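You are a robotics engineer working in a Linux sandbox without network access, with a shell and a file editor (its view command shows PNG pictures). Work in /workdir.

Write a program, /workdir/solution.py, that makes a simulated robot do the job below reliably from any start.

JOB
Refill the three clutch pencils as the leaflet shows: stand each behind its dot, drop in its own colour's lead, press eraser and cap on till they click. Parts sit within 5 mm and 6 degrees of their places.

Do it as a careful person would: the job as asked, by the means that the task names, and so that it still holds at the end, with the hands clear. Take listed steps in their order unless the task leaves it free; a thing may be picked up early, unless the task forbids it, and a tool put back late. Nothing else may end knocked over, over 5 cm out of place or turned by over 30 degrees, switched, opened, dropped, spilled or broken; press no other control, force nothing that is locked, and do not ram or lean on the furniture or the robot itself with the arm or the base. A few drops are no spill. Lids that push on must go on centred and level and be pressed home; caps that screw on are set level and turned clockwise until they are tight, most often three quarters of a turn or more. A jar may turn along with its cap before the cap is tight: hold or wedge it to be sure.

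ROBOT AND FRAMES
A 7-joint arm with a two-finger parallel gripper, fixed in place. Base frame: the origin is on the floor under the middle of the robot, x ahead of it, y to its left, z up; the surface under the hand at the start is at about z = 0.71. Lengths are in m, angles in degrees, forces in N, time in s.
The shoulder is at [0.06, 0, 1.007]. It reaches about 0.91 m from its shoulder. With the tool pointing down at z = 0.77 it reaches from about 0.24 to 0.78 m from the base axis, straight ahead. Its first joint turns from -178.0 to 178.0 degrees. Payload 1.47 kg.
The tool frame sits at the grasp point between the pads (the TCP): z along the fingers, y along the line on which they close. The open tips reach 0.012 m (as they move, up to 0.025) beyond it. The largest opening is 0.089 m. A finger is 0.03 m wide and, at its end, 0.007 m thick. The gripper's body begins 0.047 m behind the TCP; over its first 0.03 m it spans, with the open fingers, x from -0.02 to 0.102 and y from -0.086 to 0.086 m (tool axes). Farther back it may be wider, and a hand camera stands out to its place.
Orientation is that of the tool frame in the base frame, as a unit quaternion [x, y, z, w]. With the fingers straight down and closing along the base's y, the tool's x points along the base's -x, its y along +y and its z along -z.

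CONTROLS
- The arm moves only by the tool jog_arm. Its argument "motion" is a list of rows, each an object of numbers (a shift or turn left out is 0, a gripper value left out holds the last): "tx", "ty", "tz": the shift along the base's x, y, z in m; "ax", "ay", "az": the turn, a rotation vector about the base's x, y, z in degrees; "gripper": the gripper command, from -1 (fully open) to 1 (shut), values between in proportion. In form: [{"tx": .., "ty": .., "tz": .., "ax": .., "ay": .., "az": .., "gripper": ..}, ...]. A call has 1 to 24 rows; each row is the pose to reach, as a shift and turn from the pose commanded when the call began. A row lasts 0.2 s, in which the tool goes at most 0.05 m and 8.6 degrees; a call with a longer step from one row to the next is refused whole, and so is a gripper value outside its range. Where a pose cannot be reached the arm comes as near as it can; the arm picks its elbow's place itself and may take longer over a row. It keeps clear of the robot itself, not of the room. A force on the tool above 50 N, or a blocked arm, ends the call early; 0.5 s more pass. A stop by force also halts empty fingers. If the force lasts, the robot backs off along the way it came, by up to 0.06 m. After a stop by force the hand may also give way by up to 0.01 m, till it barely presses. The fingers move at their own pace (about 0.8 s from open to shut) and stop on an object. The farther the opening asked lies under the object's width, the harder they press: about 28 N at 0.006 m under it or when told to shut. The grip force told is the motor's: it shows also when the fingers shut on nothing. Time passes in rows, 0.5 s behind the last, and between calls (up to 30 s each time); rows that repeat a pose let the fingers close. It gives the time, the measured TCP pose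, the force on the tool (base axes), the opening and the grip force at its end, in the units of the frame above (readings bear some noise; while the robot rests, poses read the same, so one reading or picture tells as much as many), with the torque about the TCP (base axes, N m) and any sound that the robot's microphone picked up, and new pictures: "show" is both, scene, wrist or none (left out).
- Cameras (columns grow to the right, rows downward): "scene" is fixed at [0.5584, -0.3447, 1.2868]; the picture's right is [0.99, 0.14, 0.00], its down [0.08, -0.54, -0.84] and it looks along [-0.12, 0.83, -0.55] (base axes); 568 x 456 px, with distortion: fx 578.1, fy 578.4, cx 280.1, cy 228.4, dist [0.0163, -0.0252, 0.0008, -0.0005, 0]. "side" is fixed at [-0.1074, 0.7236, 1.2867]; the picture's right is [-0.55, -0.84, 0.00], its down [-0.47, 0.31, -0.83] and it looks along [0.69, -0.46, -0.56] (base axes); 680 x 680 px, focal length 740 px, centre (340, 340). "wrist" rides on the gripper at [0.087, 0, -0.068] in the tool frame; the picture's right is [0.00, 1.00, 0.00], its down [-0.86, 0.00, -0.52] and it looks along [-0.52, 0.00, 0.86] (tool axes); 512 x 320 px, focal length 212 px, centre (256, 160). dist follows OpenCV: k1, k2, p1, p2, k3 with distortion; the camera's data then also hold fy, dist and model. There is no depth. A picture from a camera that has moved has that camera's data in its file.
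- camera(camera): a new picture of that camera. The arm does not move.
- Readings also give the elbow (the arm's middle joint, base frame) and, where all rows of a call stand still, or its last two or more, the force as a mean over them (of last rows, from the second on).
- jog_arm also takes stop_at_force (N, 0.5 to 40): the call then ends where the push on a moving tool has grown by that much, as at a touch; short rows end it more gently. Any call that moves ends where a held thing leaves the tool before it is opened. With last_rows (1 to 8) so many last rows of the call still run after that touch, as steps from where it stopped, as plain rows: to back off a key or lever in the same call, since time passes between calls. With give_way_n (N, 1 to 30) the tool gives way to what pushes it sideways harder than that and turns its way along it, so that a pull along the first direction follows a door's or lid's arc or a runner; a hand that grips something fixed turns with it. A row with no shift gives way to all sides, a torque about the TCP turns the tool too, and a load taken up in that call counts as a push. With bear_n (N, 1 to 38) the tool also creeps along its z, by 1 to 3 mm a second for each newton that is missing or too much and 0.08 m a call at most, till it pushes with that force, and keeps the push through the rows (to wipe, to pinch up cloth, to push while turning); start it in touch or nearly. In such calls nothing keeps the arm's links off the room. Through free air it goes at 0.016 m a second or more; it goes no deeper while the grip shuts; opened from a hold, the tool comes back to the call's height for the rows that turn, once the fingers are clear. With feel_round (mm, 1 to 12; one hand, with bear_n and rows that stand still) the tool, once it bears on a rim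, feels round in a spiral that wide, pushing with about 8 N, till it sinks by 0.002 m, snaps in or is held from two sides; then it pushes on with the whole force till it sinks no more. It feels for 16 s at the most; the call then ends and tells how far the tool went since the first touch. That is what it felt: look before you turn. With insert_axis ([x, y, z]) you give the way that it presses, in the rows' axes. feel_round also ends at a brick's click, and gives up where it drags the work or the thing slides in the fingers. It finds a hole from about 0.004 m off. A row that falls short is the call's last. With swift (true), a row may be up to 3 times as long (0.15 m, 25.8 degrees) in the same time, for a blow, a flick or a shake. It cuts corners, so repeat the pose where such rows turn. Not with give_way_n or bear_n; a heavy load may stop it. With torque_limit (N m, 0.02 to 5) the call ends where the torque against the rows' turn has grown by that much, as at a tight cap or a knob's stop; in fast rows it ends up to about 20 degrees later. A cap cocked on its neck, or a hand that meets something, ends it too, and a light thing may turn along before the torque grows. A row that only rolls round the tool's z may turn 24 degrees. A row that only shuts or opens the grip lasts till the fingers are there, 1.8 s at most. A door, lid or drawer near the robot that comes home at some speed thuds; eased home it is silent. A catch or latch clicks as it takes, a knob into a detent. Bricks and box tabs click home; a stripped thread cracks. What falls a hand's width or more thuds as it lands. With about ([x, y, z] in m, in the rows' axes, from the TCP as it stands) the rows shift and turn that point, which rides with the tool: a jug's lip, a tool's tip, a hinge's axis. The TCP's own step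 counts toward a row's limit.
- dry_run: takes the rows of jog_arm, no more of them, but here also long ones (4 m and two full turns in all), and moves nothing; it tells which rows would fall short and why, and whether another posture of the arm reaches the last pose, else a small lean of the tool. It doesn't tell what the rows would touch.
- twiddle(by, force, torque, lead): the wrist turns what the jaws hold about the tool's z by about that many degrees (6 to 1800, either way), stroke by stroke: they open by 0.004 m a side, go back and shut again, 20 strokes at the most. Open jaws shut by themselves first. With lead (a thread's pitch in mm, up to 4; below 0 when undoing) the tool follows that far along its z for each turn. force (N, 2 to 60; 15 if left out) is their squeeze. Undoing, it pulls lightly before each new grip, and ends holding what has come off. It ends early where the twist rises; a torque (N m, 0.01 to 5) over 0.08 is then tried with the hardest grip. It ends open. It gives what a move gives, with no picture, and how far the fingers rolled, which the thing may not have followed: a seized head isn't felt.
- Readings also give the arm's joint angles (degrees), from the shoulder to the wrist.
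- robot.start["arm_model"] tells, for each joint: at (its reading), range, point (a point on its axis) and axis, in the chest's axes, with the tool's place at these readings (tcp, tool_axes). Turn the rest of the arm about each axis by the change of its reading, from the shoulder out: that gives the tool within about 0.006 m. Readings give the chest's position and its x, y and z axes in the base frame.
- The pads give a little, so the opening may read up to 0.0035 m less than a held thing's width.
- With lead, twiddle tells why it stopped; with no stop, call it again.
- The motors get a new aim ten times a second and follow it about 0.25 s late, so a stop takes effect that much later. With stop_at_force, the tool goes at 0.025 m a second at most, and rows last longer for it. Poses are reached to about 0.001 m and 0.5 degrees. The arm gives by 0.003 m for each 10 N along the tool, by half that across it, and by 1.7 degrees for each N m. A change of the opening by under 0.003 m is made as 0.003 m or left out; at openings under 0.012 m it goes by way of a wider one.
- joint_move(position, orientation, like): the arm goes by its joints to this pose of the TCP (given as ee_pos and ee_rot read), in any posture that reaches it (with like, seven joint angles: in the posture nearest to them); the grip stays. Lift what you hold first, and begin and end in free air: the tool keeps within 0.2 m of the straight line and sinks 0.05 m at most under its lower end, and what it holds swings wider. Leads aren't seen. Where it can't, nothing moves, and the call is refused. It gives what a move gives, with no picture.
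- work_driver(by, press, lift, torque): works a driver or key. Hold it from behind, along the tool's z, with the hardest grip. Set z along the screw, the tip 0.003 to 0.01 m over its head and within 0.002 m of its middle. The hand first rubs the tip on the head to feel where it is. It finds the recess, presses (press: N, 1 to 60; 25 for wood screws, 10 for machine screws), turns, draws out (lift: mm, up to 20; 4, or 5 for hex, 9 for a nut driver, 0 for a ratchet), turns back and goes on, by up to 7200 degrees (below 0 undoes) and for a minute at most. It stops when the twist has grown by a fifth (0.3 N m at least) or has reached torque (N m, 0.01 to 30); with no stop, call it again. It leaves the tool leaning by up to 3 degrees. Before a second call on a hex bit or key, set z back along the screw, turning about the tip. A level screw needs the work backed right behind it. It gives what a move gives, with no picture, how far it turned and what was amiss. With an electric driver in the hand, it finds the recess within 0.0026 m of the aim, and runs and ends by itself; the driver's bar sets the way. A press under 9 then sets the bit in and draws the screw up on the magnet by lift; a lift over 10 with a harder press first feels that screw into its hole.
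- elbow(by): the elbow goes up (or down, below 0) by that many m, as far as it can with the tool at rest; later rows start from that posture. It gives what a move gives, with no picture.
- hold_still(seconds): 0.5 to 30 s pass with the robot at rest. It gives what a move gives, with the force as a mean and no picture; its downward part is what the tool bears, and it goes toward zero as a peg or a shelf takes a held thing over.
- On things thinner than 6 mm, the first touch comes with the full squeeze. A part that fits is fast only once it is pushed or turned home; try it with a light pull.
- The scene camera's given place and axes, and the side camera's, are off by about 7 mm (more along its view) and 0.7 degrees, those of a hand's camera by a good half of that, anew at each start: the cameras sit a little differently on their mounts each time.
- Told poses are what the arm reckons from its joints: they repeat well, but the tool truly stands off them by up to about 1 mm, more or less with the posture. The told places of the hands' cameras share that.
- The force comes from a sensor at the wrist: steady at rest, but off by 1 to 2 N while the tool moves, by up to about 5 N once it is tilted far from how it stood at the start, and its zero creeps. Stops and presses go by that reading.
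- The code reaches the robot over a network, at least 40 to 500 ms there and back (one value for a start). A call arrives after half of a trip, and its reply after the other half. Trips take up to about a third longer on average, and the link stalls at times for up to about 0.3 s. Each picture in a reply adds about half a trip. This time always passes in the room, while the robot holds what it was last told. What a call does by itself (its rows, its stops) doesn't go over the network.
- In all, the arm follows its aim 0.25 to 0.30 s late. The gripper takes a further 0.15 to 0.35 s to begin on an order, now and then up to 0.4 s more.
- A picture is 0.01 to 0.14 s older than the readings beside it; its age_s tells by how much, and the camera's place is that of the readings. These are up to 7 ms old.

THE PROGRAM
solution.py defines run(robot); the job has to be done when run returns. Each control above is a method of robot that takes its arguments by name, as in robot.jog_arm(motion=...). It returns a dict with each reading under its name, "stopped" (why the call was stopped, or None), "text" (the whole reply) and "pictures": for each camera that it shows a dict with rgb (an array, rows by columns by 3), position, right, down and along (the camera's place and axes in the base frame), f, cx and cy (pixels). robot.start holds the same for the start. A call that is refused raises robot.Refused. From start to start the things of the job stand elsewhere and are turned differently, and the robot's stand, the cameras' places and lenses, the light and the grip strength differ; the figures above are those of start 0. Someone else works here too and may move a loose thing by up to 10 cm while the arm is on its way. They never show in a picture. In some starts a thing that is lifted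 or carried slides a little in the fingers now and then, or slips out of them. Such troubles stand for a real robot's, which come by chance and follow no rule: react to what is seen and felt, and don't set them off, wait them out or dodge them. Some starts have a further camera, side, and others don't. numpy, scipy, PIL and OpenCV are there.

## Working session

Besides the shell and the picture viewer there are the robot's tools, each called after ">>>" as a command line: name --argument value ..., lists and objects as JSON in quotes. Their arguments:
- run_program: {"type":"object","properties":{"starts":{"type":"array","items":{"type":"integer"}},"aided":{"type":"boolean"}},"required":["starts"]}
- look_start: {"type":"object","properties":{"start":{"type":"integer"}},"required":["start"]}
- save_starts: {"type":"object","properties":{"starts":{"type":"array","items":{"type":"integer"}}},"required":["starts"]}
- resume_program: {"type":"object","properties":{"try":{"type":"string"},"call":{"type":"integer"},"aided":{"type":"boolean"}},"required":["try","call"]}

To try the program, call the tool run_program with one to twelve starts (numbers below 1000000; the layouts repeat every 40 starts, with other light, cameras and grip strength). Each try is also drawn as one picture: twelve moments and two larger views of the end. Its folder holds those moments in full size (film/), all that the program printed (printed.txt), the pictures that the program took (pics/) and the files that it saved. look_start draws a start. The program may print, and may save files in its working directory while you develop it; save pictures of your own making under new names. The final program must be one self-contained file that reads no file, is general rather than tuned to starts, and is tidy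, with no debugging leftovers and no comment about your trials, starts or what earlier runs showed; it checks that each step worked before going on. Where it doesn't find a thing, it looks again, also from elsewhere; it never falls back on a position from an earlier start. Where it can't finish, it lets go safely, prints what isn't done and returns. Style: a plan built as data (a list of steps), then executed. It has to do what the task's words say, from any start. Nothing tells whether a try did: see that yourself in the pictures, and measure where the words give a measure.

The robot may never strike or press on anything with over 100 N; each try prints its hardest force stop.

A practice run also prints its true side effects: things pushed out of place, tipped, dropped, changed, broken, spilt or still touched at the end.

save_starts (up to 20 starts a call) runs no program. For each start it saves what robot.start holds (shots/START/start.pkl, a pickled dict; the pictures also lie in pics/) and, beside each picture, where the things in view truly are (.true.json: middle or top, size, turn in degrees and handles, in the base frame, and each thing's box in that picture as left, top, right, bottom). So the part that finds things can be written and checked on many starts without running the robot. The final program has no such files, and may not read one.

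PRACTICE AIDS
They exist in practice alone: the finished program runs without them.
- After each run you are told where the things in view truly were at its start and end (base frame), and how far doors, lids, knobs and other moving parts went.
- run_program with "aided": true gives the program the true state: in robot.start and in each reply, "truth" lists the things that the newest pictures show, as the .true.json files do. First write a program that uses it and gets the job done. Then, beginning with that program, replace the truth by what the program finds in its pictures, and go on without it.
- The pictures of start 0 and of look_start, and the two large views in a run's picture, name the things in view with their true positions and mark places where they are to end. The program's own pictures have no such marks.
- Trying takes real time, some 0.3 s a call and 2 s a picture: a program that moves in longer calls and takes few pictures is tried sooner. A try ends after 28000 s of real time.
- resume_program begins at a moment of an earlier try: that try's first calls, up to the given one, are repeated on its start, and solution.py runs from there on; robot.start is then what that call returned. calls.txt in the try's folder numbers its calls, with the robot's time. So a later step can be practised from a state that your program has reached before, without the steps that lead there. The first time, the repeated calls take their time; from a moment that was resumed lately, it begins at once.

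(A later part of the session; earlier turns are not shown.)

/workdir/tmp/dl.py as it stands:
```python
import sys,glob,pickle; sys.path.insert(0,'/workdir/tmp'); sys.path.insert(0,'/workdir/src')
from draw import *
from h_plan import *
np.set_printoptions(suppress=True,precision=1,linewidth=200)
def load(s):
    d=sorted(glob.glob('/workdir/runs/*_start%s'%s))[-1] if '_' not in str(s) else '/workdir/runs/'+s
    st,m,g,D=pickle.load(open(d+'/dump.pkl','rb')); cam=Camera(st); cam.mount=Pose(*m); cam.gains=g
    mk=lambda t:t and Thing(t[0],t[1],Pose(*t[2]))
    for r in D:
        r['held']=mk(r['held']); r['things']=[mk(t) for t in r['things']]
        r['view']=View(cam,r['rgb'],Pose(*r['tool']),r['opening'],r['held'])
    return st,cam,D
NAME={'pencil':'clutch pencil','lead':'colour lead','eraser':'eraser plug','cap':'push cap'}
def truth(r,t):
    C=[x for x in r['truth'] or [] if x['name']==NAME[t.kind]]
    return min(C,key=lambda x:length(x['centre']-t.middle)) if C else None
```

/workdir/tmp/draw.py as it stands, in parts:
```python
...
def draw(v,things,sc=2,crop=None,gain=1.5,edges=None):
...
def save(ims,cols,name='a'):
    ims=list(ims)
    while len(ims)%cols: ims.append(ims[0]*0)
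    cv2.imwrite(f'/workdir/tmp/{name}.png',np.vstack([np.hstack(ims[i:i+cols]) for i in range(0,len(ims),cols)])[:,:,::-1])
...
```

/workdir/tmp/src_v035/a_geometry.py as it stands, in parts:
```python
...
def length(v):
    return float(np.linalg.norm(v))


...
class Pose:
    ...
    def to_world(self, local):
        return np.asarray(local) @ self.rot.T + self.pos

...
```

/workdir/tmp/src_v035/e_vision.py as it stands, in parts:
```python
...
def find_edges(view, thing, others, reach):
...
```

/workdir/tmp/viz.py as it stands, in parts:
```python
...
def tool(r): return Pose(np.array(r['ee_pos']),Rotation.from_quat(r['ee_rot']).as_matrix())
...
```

>>> run_program --starts '[168,169,170,171,172,173]'

```text
start 168: the program ran to its end; ended at 1174 s after 504 calls; force stops 0; side effects: none; picture: runs/037_start168/film.png
truly, at the start (base frame, m): pencil stand middle [0.413, 0.354, 0.738], turned -60.0 degrees; clutch pencil middle [0.217, 0.516, 0.738], turned 138.0 degrees; colour lead middle [0.61, 0.214, 0.769], turned -39.0 degrees; clutch pencil middle [0.249, 0.552, 0.738], turned 138.0 degrees; colour lead middle [0.54, 0.271, 0.769], turned -39.0 degrees; clutch pencil middle [0.185, 0.48, 0.738], turned 138.0 degrees; colour lead middle [0.575, 0.242, 0.769], turned -39.0 degrees; eraser plug middle [0.642, 0.225, 0.714], turned 55.0 degrees; push cap middle [0.544, 0.119, 0.728], turned -45.0 degrees; eraser plug middle [0.556, 0.332, 0.714], turned -124.0 degrees; push cap middle [0.511, 0.165, 0.735], turned -39.0 degrees; eraser plug middle [0.578, 0.175, 0.723], turned -39.0 degrees; push cap middle [0.477, 0.193, 0.735], turned -39.0 degrees; refill rack middle [0.543, 0.203, 0.735], turned -39.0 degrees
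truly, at the end (base frame, m): pencil stand middle [0.413, 0.354, 0.738], turned -60.0 degrees; clutch pencil middle [0.393, 0.401, 0.785], turned 105.0 degrees; colour lead middle [0.393, 0.401, 0.781], turned -106.0 degrees; clutch pencil middle [0.419, 0.358, 0.785], turned 88.0 degrees; colour lead middle [0.419, 0.358, 0.781], turned -35.0 degrees; clutch pencil middle [0.444, 0.312, 0.785], turned -60.0 degrees; colour lead middle [0.443, 0.313, 0.781], turned -68.0 degrees; eraser plug middle [0.443, 0.313, 0.85], turned 33.0 degrees; push cap middle [0.393, 0.4, 0.848], turned 119.0 degrees; eraser plug middle [0.418, 0.357, 0.85], turned 10.0 degrees; push cap middle [0.418, 0.357, 0.848], turned -130.0 degrees; eraser plug middle [0.393, 0.4, 0.85], turned 35.0 degrees; push cap middle [0.443, 0.313, 0.849], turned -144.0 degrees; pencil leaflet middle [0.581, 0.519, 0.843], turned -45.0 degrees; refill rack middle [0.543, 0.203, 0.735], turned -39.0 degrees; pencil rest middle [0.215, 0.518, 0.723], turned -42.0 degrees
truly, parts that move: top grey drawer slides from 0 (shut) to 400 (open) mm: 0 at the start, 0 to 0 on the way, 0 at the end
All three pencils are refilled.

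start 169: the program ran to its end; ended at 1295 s after 639 calls; force stops 0; side effects: none; picture: runs/037_start169/film.png
truly, at the start (base frame, m): pencil stand middle [0.536, 0.411, 0.738], turned 106.0 degrees; clutch pencil middle [0.343, 0.51, 0.738], turned 150.0 degrees; colour lead middle [0.725, 0.265, 0.769], turned -45.0 degrees; clutch pencil middle [0.367, 0.552, 0.738], turned 150.0 degrees; colour lead middle [0.661, 0.329, 0.769], turned -45.0 degrees; clutch pencil middle [0.319, 0.469, 0.738], turned 150.0 degrees; colour lead middle [0.693, 0.297, 0.769], turned -45.0 degrees; eraser plug middle [0.756, 0.246, 0.714], turned -31.0 degrees; push cap middle [0.654, 0.195, 0.735], turned -45.0 degrees; eraser plug middle [0.713, 0.2, 0.714], turned -120.0 degrees; push cap middle [0.622, 0.227, 0.735], turned -45.0 degrees; eraser plug middle [0.567, 0.211, 0.714], turned -160.0 degrees; push cap middle [0.573, 0.261, 0.728], turned 133.0 degrees; pencil rest middle [0.341, 0.512, 0.723], turned -30.0 degrees; eraser middle [0.332, 0.728, 0.716], turned -30.0 degrees
truly, at the end (base frame, m): pencil stand middle [0.536, 0.411, 0.738], turned 106.0 degrees; clutch pencil middle [0.544, 0.36, 0.785], turned -61.0 degrees; colour lead middle [0.543, 0.361, 0.781], turned -121.0 degrees; clutch pencil middle [0.529, 0.41, 0.785], turned 135.0 degrees; colour lead middle [0.529, 0.409, 0.781], turned -46.0 degrees; clutch pencil middle [0.515, 0.458, 0.785], turned 136.0 degrees; colour lead middle [0.516, 0.457, 0.782], turned -44.0 degrees; eraser plug middle [0.543, 0.361, 0.85], turned -173.0 degrees; push cap middle [0.543, 0.361, 0.848], turned -45.0 degrees; eraser plug middle [0.515, 0.458, 0.85], turned 132.0 degrees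; push cap middle [0.53, 0.409, 0.848], turned -45.0 degrees; eraser plug middle [0.53, 0.409, 0.85], turned 141.0 degrees; push cap middle [0.515, 0.458, 0.849], turned 135.0 degrees; pencil leaflet middle [0.659, 0.594, 0.843], turned -51.0 degrees; refill rack middle [0.658, 0.262, 0.735], turned -45.0 degrees; pencil rest middle [0.341, 0.512, 0.723], turned -30.0 degrees
truly, parts that move: top grey drawer slides from 0 (shut) to 400 (open) mm: 0 at the start, 0 to 0 on the way, 0 at the end
press an eraser into the middle pencil: the eraser isn't where it was
All three pencils are refilled.

start 170: the program ran to its end; ended at 1643 s after 645 calls; force stops 0; side effects: none; picture: runs/037_start170/film.png
truly, at the start (base frame, m): pencil stand middle [0.414, 0.257, 0.738], turned -65.0 degrees; clutch pencil middle [0.268, 0.388, 0.738], turned 133.0 degrees; colour lead middle [0.654, 0.124, 0.769], turned -45.0 degrees; clutch pencil middle [0.303, 0.421, 0.738], turned 133.0 degrees; colour lead middle [0.59, 0.188, 0.769], turned -45.0 degrees; clutch pencil middle [0.233, 0.355, 0.738], turned 133.0 degrees; colour lead middle [0.622, 0.156, 0.769], turned -45.0 degrees; eraser plug middle [0.464, 0.115, 0.714], turned -150.0 degrees; push cap middle [0.583, 0.053, 0.735], turned -45.0 degrees; eraser plug middle [0.664, 0.225, 0.714], turned -37.0 degrees; push cap middle [0.54, 0.096, 0.728], turned 15.0 degrees; eraser plug middle [0.537, 0.052, 0.714], turned -169.0 degrees; push cap middle [0.52, 0.117, 0.735], turned -45.0 degrees; pencil leaflet middle [0.629, 0.447, 0.843], turned -45.0 degrees; pencil rest middle [0.266, 0.39, 0.723], turned -47.0 degrees; television middle [0.663, 0.646, 1.012], turned -45.0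 degrees
truly, at the end (base frame, m): pencil stand middle [0.414, 0.257, 0.738], turned -65.0 degrees; clutch pencil middle [0.398, 0.306, 0.785], turned 88.0 degrees; colour lead middle [0.397, 0.305, 0.781], turned -10.0 degrees; clutch pencil middle [0.421, 0.259, 0.785], turned -3.0 degrees; colour lead middle [0.419, 0.259, 0.781], turned -47.0 degrees; clutch pencil middle [0.442, 0.214, 0.785], turned 1.0 degrees; colour lead middle [0.441, 0.215, 0.781], turned 17.0 degrees; eraser plug middle [0.398, 0.305, 0.85], turned 9.0 degrees; push cap middle [0.398, 0.305, 0.848], turned -31.0 degrees; eraser plug middle [0.42, 0.259, 0.85], turned 9.0 degrees; push cap middle [0.42, 0.259, 0.848], turned 0.0 degrees; eraser plug middle [0.441, 0.214, 0.85], turned -13.0 degrees; push cap middle [0.441, 0.214, 0.848], turned -15.0 degrees; refill rack middle [0.587, 0.121, 0.735], turned -45.0 degrees; pencil rest middle [0.266, 0.39, 0.723], turned -47.0 degrees; pencil leaflet middle [0.629, 0.447, 0.843], turned -45.0 degrees
truly, parts that move: top grey drawer slides from 0 (shut) to 400 (open) mm: 0 at the start, 0 to 0 on the way, 0 at the end; remote volume up button slides from 0 (shut) to 2 (open) mm: -0 at the start, -0 to -0 on the way, -0 at the end; remote volume down button slides from 0 (shut) to 2 (open) mm: -0 at the start, -0 to -0 on the way, -0 at the end
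press the cap onto the middle pencil: the hand met something or fell short
press the cap onto the middle pencil: the blue pencil isn't where it was
All three pencils are refilled.

start 171: the program ran to its end; ended at 1097 s after 516 calls; force stops 0; side effects: none; picture: runs/037_start171/film.png
truly, at the start (base frame, m): pencil stand middle [0.422, 0.247, 0.738], turned -60.0 degrees; clutch pencil middle [0.238, 0.444, 0.738], turned 134.0 degrees; colour lead middle [0.686, 0.107, 0.769], turned -46.0 degrees; clutch pencil middle [0.272, 0.478, 0.738], turned 134.0 degrees; colour lead middle [0.623, 0.171, 0.769], turned -46.0 degrees; clutch pencil middle [0.203, 0.411, 0.738], turned 134.0 degrees; colour lead middle [0.654, 0.139, 0.769], turned -46.0 degrees; eraser plug middle [0.559, 0.203, 0.714], turned -77.0 degrees; push cap middle [0.615, 0.037, 0.735], turned -46.0 degrees; eraser plug middle [0.469, 0.124, 0.714], turned 111.0 degrees; push cap middle [0.583, 0.069, 0.735], turned -46.0 degrees; eraser plug middle [0.51, 0.141, 0.714], turned 119.0 degrees; push cap middle [0.552, 0.101, 0.735], turned -46.0 degrees; refill rack middle [0.619, 0.104, 0.735], turned -46.0 degrees; pencil leaflet middle [0.66, 0.409, 0.843], turned -43.0 degrees
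truly, at the end (base frame, m): pencil stand middle [0.422, 0.247, 0.738], turned -60.0 degrees; clutch pencil middle [0.402, 0.295, 0.785], turned 91.0 degrees; colour lead middle [0.402, 0.294, 0.782], turned -18.0 degrees; clutch pencil middle [0.428, 0.25, 0.785], turned 0.0 degrees; colour lead middle [0.427, 0.251, 0.781], turned -62.0 degrees; clutch pencil middle [0.453, 0.207, 0.785], turned -6.0 degrees; colour lead middle [0.452, 0.207, 0.782], turned -6.0 degrees; eraser plug middle [0.427, 0.25, 0.85], turned 131.0 degrees; push cap middle [0.402, 0.294, 0.849], turned 16.0 degrees; eraser plug middle [0.452, 0.206, 0.85], turned 8.0 degrees; push cap middle [0.427, 0.25, 0.848], turned -30.0 degrees; eraser plug middle [0.402, 0.294, 0.85], turned -9.0 degrees; push cap middle [0.452, 0.206, 0.849], turned -16.0 degrees; refill rack middle [0.618, 0.104, 0.735], turned -45.0 degrees; pencil leaflet middle [0.66, 0.409, 0.843], turned -43.0 degrees; pencil rest middle [0.236, 0.446, 0.723], turned -46.0 degrees
truly, parts that move: top grey drawer slides from 0 (shut) to 400 (open) mm: 0 at the start, 0 to 0 on the way, 0 at the end; remote volume down button slides from 0 (shut) to 2 (open) mm: -0 at the start, -0 to -0 on the way, -0 at the end
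All three pencils are refilled.

start 172: the program ran to its end; ended at 1307 s after 605 calls; force stops 0; side effects: none; picture: runs/037_start172/film.png
truly, at the start (base frame, m): pencil stand middle [0.331, 0.397, 0.738], turned -35.0 degrees; clutch pencil middle [0.143, 0.519, 0.738], turned 146.0 degrees; colour lead middle [0.548, 0.23, 0.769], turned -45.0 degrees; clutch pencil middle [0.17, 0.559, 0.738], turned 146.0 degrees; colour lead middle [0.484, 0.294, 0.769], turned -45.0 degrees; clutch pencil middle [0.116, 0.479, 0.738], turned 146.0 degrees; colour lead middle [0.516, 0.262, 0.769], turned -45.0 degrees; eraser plug middle [0.548, 0.28, 0.714], turned -58.0 degrees; push cap middle [0.477, 0.159, 0.735], turned -45.0 degrees; eraser plug middle [0.411, 0.271, 0.714], turned 57.0 degrees; push cap middle [0.457, 0.176, 0.728], turned -48.0 degrees; eraser plug middle [0.52, 0.075, 0.714], turned -88.0 degrees; push cap middle [0.414, 0.223, 0.735], turned -45.0 degrees; refill rack middle [0.481, 0.226, 0.735], turned -45.0 degrees; pencil leaflet middle [0.521, 0.53, 0.843], turned -48.0 degrees; pencil rest middle [0.14, 0.52, 0.723], turned -34.0 degrees
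truly, at the end (base frame, m): pencil stand middle [0.331, 0.397, 0.738], turned -35.0 degrees; clutch pencil middle [0.294, 0.432, 0.785], turned 106.0 degrees; colour lead middle [0.294, 0.431, 0.781], turned -120.0 degrees; clutch pencil middle [0.334, 0.403, 0.785], turned 105.0 degrees; colour lead middle [0.335, 0.402, 0.781], turned -164.0 degrees; clutch pencil middle [0.377, 0.373, 0.785], turned -14.0 degrees; colour lead middle [0.376, 0.373, 0.781], turned -43.0 degrees; eraser plug middle [0.376, 0.373, 0.85], turned -71.0 degrees; push cap middle [0.295, 0.431, 0.848], turned -137.0 degrees; eraser plug middle [0.295, 0.431, 0.85], turned 94.0 degrees; push cap middle [0.335, 0.402, 0.848], turned 150.0 degrees; eraser plug middle [0.335, 0.402, 0.85], turned 95.0 degrees; push cap middle [0.376, 0.373, 0.848], turned 30.0 degrees; pencil leaflet middle [0.521, 0.53, 0.843], turned -48.0 degrees; refill rack middle [0.48, 0.226, 0.735], turned -45.0 degrees; pencil rest middle [0.14, 0.52, 0.723], turned -34.0 degrees
truly, parts that move: top grey drawer slides from 0 (shut) to 400 (open) mm: 0 at the start, 0 to 0 on the way, 0 at the end
press the cap onto the right pencil: the green cap slipped out of the fingers
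All three pencils are refilled.

start 173: the program ran to its end; ended at 1386 s after 574 calls; force stops 0; side effects: none; picture: runs/037_start173/film.png
truly, at the start (base frame, m): pencil stand middle [0.384, 0.432, 0.738], turned -38.0 degrees; clutch pencil middle [0.201, 0.537, 0.738], turned 134.0 degrees; colour lead middle [0.583, 0.265, 0.769], turned -45.0 degrees; clutch pencil middle [0.236, 0.57, 0.738], turned 134.0 degrees; colour lead middle [0.52, 0.329, 0.769], turned -45.0 degrees; clutch pencil middle [0.166, 0.504, 0.738], turned 134.0 degrees; colour lead middle [0.551, 0.297, 0.769], turned -45.0 degrees; eraser plug middle [0.535, 0.135, 0.714], turned -64.0 degrees; push cap middle [0.513, 0.195, 0.735], turned -45.0 degrees; eraser plug middle [0.376, 0.295, 0.714], turned 138.0 degrees; push cap middle [0.481, 0.226, 0.735], turned -45.0 degrees; eraser plug middle [0.507, 0.152, 0.714], turned -64.0 degrees; push cap middle [0.451, 0.274, 0.728], turned -48.0 degrees; pencil rest middle [0.199, 0.539, 0.723], turned -46.0 degrees; pencil leaflet middle [0.521, 0.602, 0.843], turned -36.0 degrees
truly, at the end (base frame, m): pencil stand middle [0.384, 0.432, 0.738], turned -38.0 degrees; clutch pencil middle [0.347, 0.468, 0.785], turned 118.0 degrees; colour lead middle [0.347, 0.467, 0.781], turned -121.0 degrees; clutch pencil middle [0.387, 0.438, 0.785], turned 120.0 degrees; colour lead middle [0.388, 0.437, 0.781], turned -41.0 degrees; clutch pencil middle [0.427, 0.405, 0.785], turned -75.0 degrees; colour lead middle [0.426, 0.406, 0.781], turned -46.0 degrees; eraser plug middle [0.388, 0.437, 0.85], turned -35.0 degrees; push cap middle [0.348, 0.467, 0.848], turned -121.0 degrees; eraser plug middle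 [0.427, 0.406, 0.85], turned -80.0 degrees; push cap middle [0.388, 0.437, 0.848], turned -148.0 degrees; eraser plug middle [0.348, 0.467, 0.85], turned 157.0 degrees; push cap middle [0.427, 0.406, 0.848], turned -75.0 degrees; pencil leaflet middle [0.521, 0.602, 0.843], turned -36.0 degrees; refill rack middle [0.516, 0.262, 0.735], turned -45.0 degrees; pencil rest middle [0.199, 0.539, 0.723], turned -46.0 degrees
truly, parts that move: top grey drawer slides from 0 (shut) to 400 (open) mm: 0 at the start, 0 to 0 on the way, 0 at the end
press the cap onto the right pencil: the green pencil isn't where it was
All three pencils are refilled.
```

```bash
cd /workdir && cp solution.py tmp/dev_v037.py && cp tmp/final_v035.py solution.py; for s in 170 173; do echo == $s; grep -v '^ *[0-9.]* *\. \|view ' runs/037_start$s/log.txt | awk '/STEP press the cap/{p=1} p' | cut -c1-190 | head -70; done
```

```text
== 170
1006.4 STEP press the cap onto the middle pencil cpu 24
1024.1   in place? the blue pencil 0.81 [ 0.4 -0.9 -0.1]
1048.8   examine the blue cap 0.00 [539.8  95.5 728.4] yaw -166 z -0.02 rw 0.00
1048.8   search cap blue 0
1072.8   loose cap blue 0.84 [634. 124. 728.] z0
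1101.3   examine the blue cap 0.78 [632.9 123.8 728.2] yaw -168 z -0.01 rw 0.40
1101.3   grasp the blue cap ('fitting', 'lean -73', 28, array([ 33.,  13., -22., 117.,   8.,  33.,  -6.]))
1117.5   last look 0.81 [-0.4 -0.1 -0.1] -1.05
1120.8       ! 445 {'stopped in row 1': "the force on the tool changed by as much as was asked; the commanded pose now lies on the row's line, as far along as the tool got"} STOP F [ 0.1 -1.
1120.8   short by [-0.3 -0.3 -8.5]
1120.8 TROUBLE the hand met something or fell short
1124.4 STEP press the cap onto the middle pencil cpu 27
1138.5   in place? the blue pencil 0.80 [ 0.2 -1.  -0.1]
1165.4   examine the blue cap 0.76 [632.6 124.8 728.4] yaw -168 z -0.01 rw 0.53
1165.4   grasp the blue cap ('fitting', 'lean 81', 28, array([ -50.,   35.,   73.,  109.,  -43.,   55., -152.]))
1183.8   last look 0.75 [ 0.8  0.2 -0.1] -1.55
1190.4       ! 470 {'stopped in row 7': "the force on the tool changed by as much as was asked; the commanded pose now lies on the row's line, as far along as the tool got"} STOP F [ 0.3 -0.
1190.4   touch True -0.02 [-0.4 -0.  -0.9]
1192.2   gripped the blue cap 13.70 [-0.4  0.1 -0.6]
1192.2   low way 5 5 65.37
1196.1   setting [ 84.  35. -21. 104. -49. 100. 140.] side -60
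1196.1   hover 100.00 12.00
1218.4   in hand 0.32 tip [ 0.  -0.  -0.2] lean -0.02
1218.4   base 0.14 moved [ 0.6 -0.7 -0. ] off hole [ 0.8 -1.6 91.9]
1218.4 TROUBLE the blue pencil isn't where it was
1218.4   park at [378.7 436.4 738.4]
1218.4   low way 83 83 25.37
1246.3       ! 488 {'stopped in row 12': "the force on the tool changed by as much as was asked; the commanded pose now lies on the row's line, as far along as the tool got"} STOP F [ 0.6 -0
1251.9 STEP press the cap onto the middle pencil cpu 30
1312.2   stand moved [ 0.2 -0.1  0.1]
1326.8   in place? the blue pencil 0.80 [ 0.1 -0.7 -0.2]
1357.8   examine the blue cap 0.80 [401.5 446.3 716.9] yaw -157 z 0.00 rw 0.73
1357.8   grasp the blue cap ('fitting', 'lean -53', 28, array([ 36.,   7.,  20., 128., -60.,  25.,  84.]))
1374.8   last look 0.81 [-0.2 -0.2 -0.1] 1.14
1383.5       ! 540 {'stopped in row 8': "the force on the tool changed by as much as was asked; the commanded pose now lies on the row's line, as far along as the tool got"} STOP F [ 0.8 -0.
1383.5   touch True -0.58 [ 0.1 -0.1 -1. ]
1385.2   gripped the blue cap 13.30 [ 0.1 -0.2 -0.9]
1385.2   low way 2 2 25.37
1388.0   setting [ 24.  43.  -1.  68.  21. 119.  24.] side 0
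1388.0   hover 0 12.00
1404.0   in hand 0.63 tip [ 0.5 -0.  -0.3] lean 1.05
1404.0   base 0.74 moved [ 0.3 -0.4 -0.4] off hole [ 0.4 -1.1 91.4]
1411.4   tap 0 0 depth 8.13 off [0.4 0.2]
1416.1       ! 554 {'stopped in row 19': "the force on the tool changed by as much as was asked; the commanded pose now lies on the row's line, as far along as the tool got"} STOP F [-0.5 -0
1416.1   press 5 [0.9 0.7 1.7]
1418.8       ! 555 {'heard': 'snap', 'stopped in row 8': "the force on the tool changed by as much as was asked; the commanded pose now lies on the row's line, as far along as the tool got"}
1418.8   press 10 [ 0.   0.5 -0. ]
1418.8   released at depth 23.73
1420.4 STEP press the cap onto the left pencil cpu 33
1437.9   in place? the pink pencil 0.82 [ 0.2 -0.7 -0.5]
1463.8   examine the pink cap 0.89 [583.4  54.1 735.5] yaw 58 z 1.00 rw 0.50
1463.8   grasp the pink cap ('fitting', 'lean 15', 28, array([  3.,  10.,  -3., 114.,  19.,  53., -86.]))
1481.7   last look 0.76 [-0.2 -0.3 -0. ] -0.00
1491.0   gripped the pink cap 14.00 [-0.5 -0.6 -0.5]
1491.0   low way 9 9 65.37
1495.8   setting [ 40.  -4.  -5. 131.  19.  48. -82.] side 105
1495.8   hover 0 12.00
1508.7   in hand 0.69 tip [ 0.3  0.1 -0.5] lean 1.01
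1508.7   base 0.47 moved [ 0.3  1.  -0.1] off hole [ 0.6  0.3 91.4]
1516.0   tap 0 0 depth 7.76 off [0.2 0.3]
1520.9       ! 595 {'stopped in row 20': "the force on the tool changed by as much as was asked; the commanded pose now lies on the row's line, as far along as the tool got"} STOP F [ 0.5 -0
1520.9   press 5 [0.1 0.2 0.9]
1523.6       ! 596 {'heard': 'snap', 'stopped in row 9': "the force on the tool changed by as much as was asked; the commanded pose now lies on the row's line, as far along as the tool got"}
1523.6   press 10 [ 0.  -0.9  0. ]
1523.6   released at depth 24.00
1525.2 STEP press the cap onto the right pencil cpu 34
1541.7   in place? the green pencil 0.81 [-0.   0.2 -0.2]
1567.6   examine the green cap 0.82 [519.4 117.2 735.8] yaw 4 z 1.00 rw 0.50
1567.6   grasp the green cap ('fitting', 'lean 15', 28, array([ 25.,   2., -17., 123.,  19.,  54., -94.]))
1585.7   last look 0.60 [-0.2 -0.2 -0. ] 0.00
== 173
 895.0 STEP press the cap onto the middle pencil cpu 21
 911.2   in place? the blue pencil 0.79 [-0.4 -0.5  0.1]
 935.1   examine the blue cap 0.67 [480.6 226.3 735.9] yaw 27 z 1.00 rw 0.50
 935.1   grasp the blue cap ('fitting', 'lean 15', 28, array([ 16.,   3.,   6., 123.,  18.,  54., -94.]))
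 952.6   last look 0.45 [-0.1  1.2 -0. ] 0.00
 961.4   gripped the blue cap 14.00 [-0.1  0.3  0.3]
 961.4   low way 5 5 45.02
 964.7   setting [ 62.  11.  -4. 114. -16.  48.  68.] side 0
 964.7   hover 0 12.00
 979.2   in hand 0.58 tip [ 1.3 -0.  -0.4] lean 3.26
 979.2   base 0.62 moved [0.2 0.3 0. ] off hole [-0.1 -0.2 92.1]
 986.0   tap 0 0 depth 8.13 off [0.3 0.2]
 990.9       ! 415 {'stopped in row 20': "the force on the tool changed by as much as was asked; the commanded pose now lies on the row's line, as far along as the tool got"} STOP F [ 0.5 -0
 990.9   press 5 [0.8 0.8 1.9]
 994.1       ! 416 {'heard': 'snap', 'stopped in row 11': "the force on the tool changed by as much as was asked; the commanded pose now lies on the row's line, as far along as the tool got"
 994.1   press 10 [0.2 0.8 0.5]
 994.1   released at depth 23.54
 995.5 STEP press the cap onto the left pencil cpu 23
1011.3   in place? the pink pencil 0.83 [-0.  -0.9 -0.2]
1035.5   examine the pink cap 0.89 [512.4 194.4 735.4] yaw 132 z 1.00 rw 0.50
1035.5   grasp the pink cap ('fitting', 'lean 15', 28, array([  3.,   1.,  15., 126.,  17.,  45., -68.]))
1051.8   last look 0.78 [ 0.   0.1 -0.1] -0.00
1060.5   gripped the pink cap 14.00 [-0.1 -0.2  0.6]
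1060.5   low way 9 9 45.02
1064.7   setting [ 69.  12.  -5. 112. -17.  50.  74.] side 0
1064.7   hover 0 12.00
1078.7   in hand 0.68 tip [ 0.2  0.  -1. ] lean 0.97
1078.7   base 0.48 moved [ 0.7  0.9 -0.2] off hole [ 0.7  0.  91.6]
1085.5   tap 0 0 depth 8.63 off [ 0.1 -0.1]
1090.7       ! 456 {'stopped in row 21': "the force on the tool changed by as much as was asked; the commanded pose now lies on the row's line, as far along as the tool got"} STOP F [ 0.5 -1
1090.7   press 5 [0.1 0.4 1. ]
1093.6       ! 457 {'heard': 'snap', 'stopped in row 10': "the force on the tool changed by as much as was asked; the commanded pose now lies on the row's line, as far along as the tool got"
1093.6   press 10 [-0.1 -0.5 -0.4]
1093.6   released at depth 24.39
1095.1 STEP press the cap onto the right pencil cpu 24
1111.1   in place? the green pencil 0.69 [-0.7 -0.9  0. ]
1138.0   examine the green cap 0.88 [450.8 274.4 727.9] yaw 132 z 0.02 rw 0.96
1138.0   grasp the green cap ('fitting', 'lean 79', 28, array([ 32.,   5.,  11., 121., -13.,  55., -82.]))
1155.4   last look 0.76 [ 0.1 -0.6 -0.1] 0.29
1163.5   touch False -0.00 [ 0.2 -0.1 -3.7]
1165.1   gripped the green cap 13.50 [ 0.2 -0.6 -3.7]
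1165.1   low way 0 0 []
1165.1   setting [  12.   30.   10.  109.   72.   84. -138.] side 120
1165.1   hover 100.00 12.00
1182.5   in hand 0.52 tip [-0.5  0.1 -0.5] lean -0.91
1182.5   base 0.09 moved [0.4 0.8 0. ] off hole [-0.4 -0.  92. ]
1182.5 TROUBLE the green pencil isn't where it was
1182.5   park at [571.4 117.4 737.6]
1182.5   low way 33 33 25.02
1198.4       ! 497 {'stopped in row 10': "the force on the tool changed by as much as was asked; the commanded pose now lies on the row's line, as far along as the tool got"} STOP F [ 0.4 -1
1203.5 STEP press the cap onto the right pencil cpu 27
1264.1   stand moved [ 0.  -0.1  0. ]
1277.0   in place? the green pencil 0.68 [-0.6 -0.8 -0. ]
1306.9   examine the green cap 0.85 [592.8 109.9 716.7] yaw 161 z 0.02 rw 0.79
1306.9   grasp the green cap ('fitting', 'lean -59', 28, array([-22.,   5.,  37., 129., -45.,  28.,  70.]))
1323.0   last look 0.88 [ 0.1 -0.2 -0.1] -0.94
1330.6       ! 550 {'stopped in row 7': "the force on the tool changed by as much as was asked; the commanded pose now lies on the row's line, as far along as the tool got"} STOP F [ 0.7 -1.
1330.6   touch True 0.27 [ 0.1  0.2 -0.1]
1332.2   gripped the green cap 13.50 [0.1 0.2 0. ]
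1332.2   low way 18 18 45.02
1338.5   setting [ 22.  10.   6. 123.  72.  60.  56.] side -75
1338.5   hover 0 12.00
1353.5   in hand 0.42 tip [ 0.5 -0.  -0.1] lean 0.76
1353.5   base 0.76 moved [-0.3  0.5 -0.7] off hole [-0.9 -0.3 91.2]
1360.6   tap 0 0 depth 7.52 off [0.1 0. ]
1365.4       ! 564 {'stopped in row 20': "the force on the tool changed by as much as was asked; the commanded pose now lies on the row's line, as far along as the tool got"} STOP F [ 1.  -1
1365.4   press 5 [0.3 0.5 2.3]
1368.2       ! 565 {'heard': 'snap', 'stopped in row 10': "the force on the tool changed by as much as was asked; the commanded pose now lies on the row's line, as far along as the tool got"
1368.2   press 10 [0.5 0.4 1. ]
1368.2   released at depth 22.88
```

```bash
cd /workdir && for s in 168 169 170 171 172 173; do echo == $s; grep -h 'STEP\|in place\|base \|tap ' runs/037_start$s/log.txt | awk '/STEP drop/{p=1} p' | sed -e 's/^ *[0-9.]* *//' -e 's/cpu.*//' -e 's/in place? the//' -e 's/off \[.*//' -e 's/STEP//' -e 's/press\|drop\|into\|onto\|the \|an \|pencil//g' -e 's/off hole.*//' | tr -s ' ' | awk '/^ ?(lead|eraser|cap|look)/{printf "\n"} {printf "%s | ", $0}' | cut -c1-230; echo; done
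```

```text
== 168

 lead middle  |  blue 0.79 [-1. 0.5 -0.5] | base 0.62 moved [ 1.1 0.3 -0.1]  | tap 0 0 depth 12.19  | 
 lead left  |  pink 0.77 [-0. -1. -0.7] | base 0.59 moved [ 0.8 0.4 -0.2]  | tap 0 0 depth 11.29  | 
 lead right  |  green 0.71 [ 0.4 -0.3 -0.9] | base 0.49 moved [ 0.7 0.1 -0.2]  | tap 0 0 depth 11.47  | 
 eraser middle  |  blue 0.80 [-0.6 -0.9 -0.6] | base 0.62 moved [ 1.4 -0.2 0.6]  | tap 0 0 depth 5.35  | 
 eraser left  |  pink 0.77 [ 0.1 -0.7 -0.7] | base 0.58 moved [0.5 0.3 0. ]  | tap 0 0 depth 4.81  | 
 eraser right  |  green 0.71 [ 0.6 -0.3 -0.8] | base 0.55 moved [1.8 0.1 1.2]  | tap 0 0 depth 0.55  | tap 1 0 depth 0.65  | tap -1 0 depth 6.35  | 
 cap middle  |  blue 0.81 [-1.1 -0.3 0.1] | base 0.62 moved [ 0.5 0.5 -0. ]  | tap 0 0 depth 8.09  | 
 cap left  |  pink 0.77 [-0.4 -0.8 -0. ] | tap 0 0 depth 7.65  | 
 cap right  |  green 0.73 [ 0.8 -0.1 -0.1] | base 0.33 moved [ 0.4 1.1 -0.1]  | tap 0 0 depth 8.38  | 
 look s over  |  blue cap 0.74 [1.1 0.8 0.2] |  pink cap 0.85 [-0.1 0.8 0.2] |  green cap 0.83 [-0.5 0.2 0.2] | 

== 169

 lead middle  |  blue 0.70 [ 0.7 -0.5 -0.9] | base 0.62 moved [ 0.1 -0. -0. ]  | tap 0 0 depth 12.13  | 
 lead left  |  pink 0.75 [-0.4 0.6 -0.9] | base 0.59 moved [ 0.6 -0.2 -0.1]  | tap 0 0 depth 11.81  | 
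 lead right  |  green 0.73 [ 0.6 -0.7 -0.8] | base 0.54 moved [0.3 0. 0. ]  | tap 0 0 depth 12.32  | 
 eraser middle  |  blue 0.72 [ 0.3 -0.3 -0.8] | 
 eraser middle  |  blue 0.70 [ 0.4 -0.5 -0.7] | base 0.72 moved [-1.1 0.4 0.3]  | tap 0 0 depth 5.07  | 
 eraser left  |  pink 0.75 [-0.5 0.7 -0.9] | base 0.78 moved [-0.2 -0.1 0.4]  | tap 0 0 depth 5.28  | 
 eraser right  |  green 0.73 [ 0.5 -0.7 -0.8] | base 0.83 moved [-0.6 0.6 0.4]  | tap 0 0 depth 4.85  | 
 cap middle  |  blue 0.71 [-0.3 -0.2 -0.2] | base 0.59 moved [-0.3 -0.1 0. ]  | tap 0 0 depth 7.98  | 
 cap left  |  pink 0.76 [-0.7 -0.6 -0.4] | base 0.55 moved [ 0.6 0.2 -0. ]  | tap 0 0 depth 7.79  | 
 cap right  |  green 0.73 [-0.7 -0.2 0.1] | base 0.75 moved [-0.5 0.6 -0.3]  | tap 0 0 depth 9.30  | 
 look s over  |  blue cap 0.82 [ 0.1 -0.1 0.3] |  pink cap 0.89 [0.4 0.4 0.5] |  green cap 0.83 [-0.5 1.1 0.2] | 

== 170

 lead middle  |  blue 0.78 [-0.6 -0.2 -0.8] | base 0.51 moved [ 0.1 0.2 -0. ]  | tap 0 0 depth 12.55  | 
 lead left  |  pink 0.80 [-0. -1.1 -0.7] | base 0.57 moved [-0.1 0.6 -0.1]  | tap 0 0 depth 12.06  | 
 lead right  |  green 0.79 [-0.1 -0. -0.8] | base 0.51 moved [ 0.3 0.4 -0.1]  | tap 0 0 depth 12.67  | 
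 eraser middle  |  blue 0.78 [-0.4 -0.3 -0.8] | base 0.69 moved [ 1.1 -0.3 0.4]  | tap 0 0 depth -0.38  | tap 1 0 depth -0.38  | tap -1 0 depth 5.42  | 
 eraser left  |  pink 0.80 [-0. -1.1 -0.9] | base 0.67 moved [-0.7 -0.1 0.1]  | tap 0 0 depth 4.88  | 
 eraser right  |  green 0.79 [ 0.2 -0. -1.1] | base 0.68 moved [-0.9 -0.2 0.3]  | tap 0 0 depth 5.70  | 
 cap middle  |  blue 0.81 [ 0.4 -0.9 -0.1] | 
 cap middle  |  blue 0.80 [ 0.2 -1. -0.1] | base 0.14 moved [ 0.6 -0.7 -0. ]  | 
 cap middle  |  blue 0.80 [ 0.1 -0.7 -0.2] | base 0.74 moved [ 0.3 -0.4 -0.4]  | tap 0 0 depth 8.13  | 
 cap left  |  pink 0.82 [ 0.2 -0.7 -0.5] | base 0.47 moved [ 0.3 1. -0.1]  | tap 0 0 depth 7.76  | 
 cap right  |  green 0.81 [-0. 0.2 -0.2] | base 0.40 moved [ 0.1 0.6 -0. ]  | tap 0 0 depth 7.31  | 
 look s over  |  blue cap 0.80 [0.3 0.3 0. ] |  pink cap 0.87 [-0.5 1.1 0.2] |  green cap 0.82 [-0.5 0. -0. ] | 

== 171

 lead middle  |  blue 0.75 [-0.9 -0.2 -0.6] | base 0.52 moved [-0. 0.2 -0.1]  | tap 0 0 depth 11.52  | 
 lead left  |  pink 0.78 [-0.1 -1.2 -0.5] | base 0.50 moved [ 0. 0.5 -0.2]  | tap 0 0 depth 0.70  | tap 1 0 depth 0.24  | tap -1 0 depth 11.70  | 
 lead right  |  green 0.75 [-0.5 -0.2 -0.5] | base 0.46 moved [-0. 0.8 -0.1]  | tap 0 0 depth 13.03  | 
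 eraser middle  |  blue 0.75 [-0.3 -0.4 -0.5] | base 0.61 moved [ 0.2 0.5 -0.1]  | tap 0 0 depth 4.90  | 
 eraser left  |  pink 0.78 [ 0. -0.8 -0.7] | base 0.69 moved [ 0. -0.2 0.5]  | tap 0 0 depth 5.21  | 
 eraser right  |  green 0.75 [-0.7 -0.4 -0.4] | base 0.59 moved [1.7 0.2 0.6]  | tap 0 0 depth 4.83  | 
 cap middle  |  blue 0.78 [0.8 0.4 0.2] | base 0.45 moved [ 0. -0.2 0. ]  | tap 0 0 depth 7.72  | 
 cap left  |  pink 0.81 [-0.1 -1. 0. ] | base 0.50 moved [ 0.6 0.4 -0.1]  | tap 0 0 depth 8.02  | 
 cap right  |  green 0.78 [0.3 0. 0.1] | base 0.30 moved [-0.1 1.4 -0.1]  | tap 0 0 depth 8.42  | 
 look s over  |  blue cap 0.73 [-0.5 -0.6 0.1] |  pink cap 0.84 [0.4 0.7 0.2] |  green cap 0.79 [-0.4 -0.6 -0.1] | 

== 172

 lead middle  |  blue 0.77 [ 0.2 -0.9 -0.6] | base 0.63 moved [ 0.4 0.5 -0.1]  | tap 0 0 depth 11.24  | 
 lead left  |  pink 0.82 [-0.1 -1. -0.7] | base 0.58 moved [ 0.6 0.4 -0.1]  | tap 0 0 depth 11.00  | 
 lead right  |  green 0.78 [-0.6 -0.7 -0.8] | base 0.44 moved [ 0.4 0.7 -0.1]  | tap 0 0 depth 11.85  | 
 eraser middle  |  blue 0.77 [ 0.6 -0.9 -0.8] | base 0.77 moved [-0.4 1.4 0.5]  | tap 0 0 depth 4.80  | 
 eraser left  |  pink 0.82 [ 0. -1. -0.8] | base 0.69 moved [-0.2 0.1 0.3]  | tap 0 0 depth 5.34  | 
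 eraser right  |  green 0.76 [-0.9 -0.5 -0.6] | base 0.59 moved [ 0.8 -1. -0. ]  | tap 0 0 depth -0.38  | tap 1 0 depth -0.59  | tap -1 0 depth 5.07  | 
 cap middle  |  blue 0.78 [-0.9 -0.2 -0.1] | base 0.42 moved [ 1.1 0.1 -0.5]  | tap 0 0 depth 7.45  | 
 cap left  |  pink 0.84 [-0.8 -0.1 0. ] | base 0.53 moved [ 0.5 0.7 -0.1]  | tap 0 0 depth 8.18  | 
 cap right  |  green 0.79 [ 0.1 -0.6 -0.1] | 
 cap right  |  green 0.76 [ 0.4 -0.6 0. ] | base 0.62 moved [-0. -0.5 -0.1]  | tap 0 0 depth -0.44  | tap 1 0 depth -0.24  | tap -1 0 depth 7.96  | 
 look s over  |  blue cap 0.78 [0.3 0.3 0.1] |  pink cap 0.86 [1.3 0. 0.3] |  green cap 0.84 [-0. 0.1 0.1] | 

== 173

 lead middle  |  blue 0.78 [ 0.3 -0.7 -0.7] | base 0.61 moved [ 0.2 0.2 -0.1]  | tap 0 0 depth 12.03  | 
 lead left  |  pink 0.80 [ 0.1 -1.1 -0.7] | base 0.62 moved [ 0.7 0.3 -0.1]  | tap 0 0 depth 11.74  | 
 lead right  |  green 0.70 [-0.2 -1.1 -0.8] | base 0.51 moved [ 0.5 0.4 -0.1]  | tap 0 0 depth 11.46  | 
 eraser middle  |  blue 0.77 [ 0.1 -0.8 -0.9] | base 0.62 moved [-0. 0.3 -0. ]  | tap 0 0 depth 4.43  | 
 eraser left  |  pink 0.81 [ 0.1 -0.8 -0.8] | base 0.68 moved [0.5 0.1 0.5]  | tap 0 0 depth 5.30  | 
 eraser right  |  green 0.68 [-0.2 -0.9 -0.6] | base 0.76 moved [-0.4 1.3 -0.2]  | tap 0 0 depth -0.36  | tap 1 0 depth 4.18  | 
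 cap middle  |  blue 0.79 [-0.4 -0.5 0.1] | base 0.62 moved [0.2 0.3 0. ]  | tap 0 0 depth 8.13  | 
 cap left  |  pink 0.83 [-0. -0.9 -0.2] | base 0.48 moved [ 0.7 0.9 -0.2]  | tap 0 0 depth 8.63  | 
 cap right  |  green 0.69 [-0.7 -0.9 0. ] | base 0.09 moved [0.4 0.8 0. ]  | 
 cap right  |  green 0.68 [-0.6 -0.8 -0. ] | base 0.76 moved [-0.3 0.5 -0.7]  | tap 0 0 depth 7.52  | 
 look s over  |  blue cap 0.80 [0.2 0.1 0.1] |  pink cap 0.86 [0.1 0.4 0.3] |  green cap 0.81 [ 0.1 0.2 -0. ] | 
```

```bash
cd /workdir/tmp && grep -h "view .*\(aim\|last_look\)" ../runs/037_start170/log.txt | awk '$1>1100 && $1<1220'; grep -h "view .*aim" ../runs/037_start173/log.txt | awk '$1>1160 && $1<1190'; cat > t37.py <<'E'
from dl import *
ims=[]
for s,t0,t1 in ((170,1196,1219),(173,1165,1183)):
    st,cam,D=load(s)
    for r in D:
        if t0<r['time']<t1 and r['tag']=='aim':
            v=r['view']; p=min([t for t in r['things'] if t.kind=='pencil'],key=lambda t:length(t.top-v.tool.pos-v.tool.rot[:,2]*.13))
            oth=[t for t in r['things'] if t is not p]
            e=find_edges(v,p,oth,2); print(s,p,len(e.weights),e.weights.sum())
            ims.append(draw(v,[],3,(p.top,330),1.6,[(e,p)]))
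st,cam,D=load(170)
for r in D:
    if 1100<r['time']<1190 and r['tag']=='last_look': ims.append(draw(r['view'],[t for t in r['things'] if t.kind in('rack','cap')],2,(r['view'].tool.to_world((0,0,.03)),330),1.3))
save(ims,3)
E
python3 t37.py
```

```text
1117.5     view 81 last_look call 443
1183.8     view 86 last_look call 467
1214.3     view 87 aim call 479
1218.4     view 88 aim call 481
1178.7     view 88 aim call 490
1182.5     view 89 aim call 492
170 the blue pencil 18 5.659204655792564
170 the blue pencil 11 8.886075062197051
173 the green pencil 14 3.134920246021352
173 the green pencil 17 3.9759005617816
```

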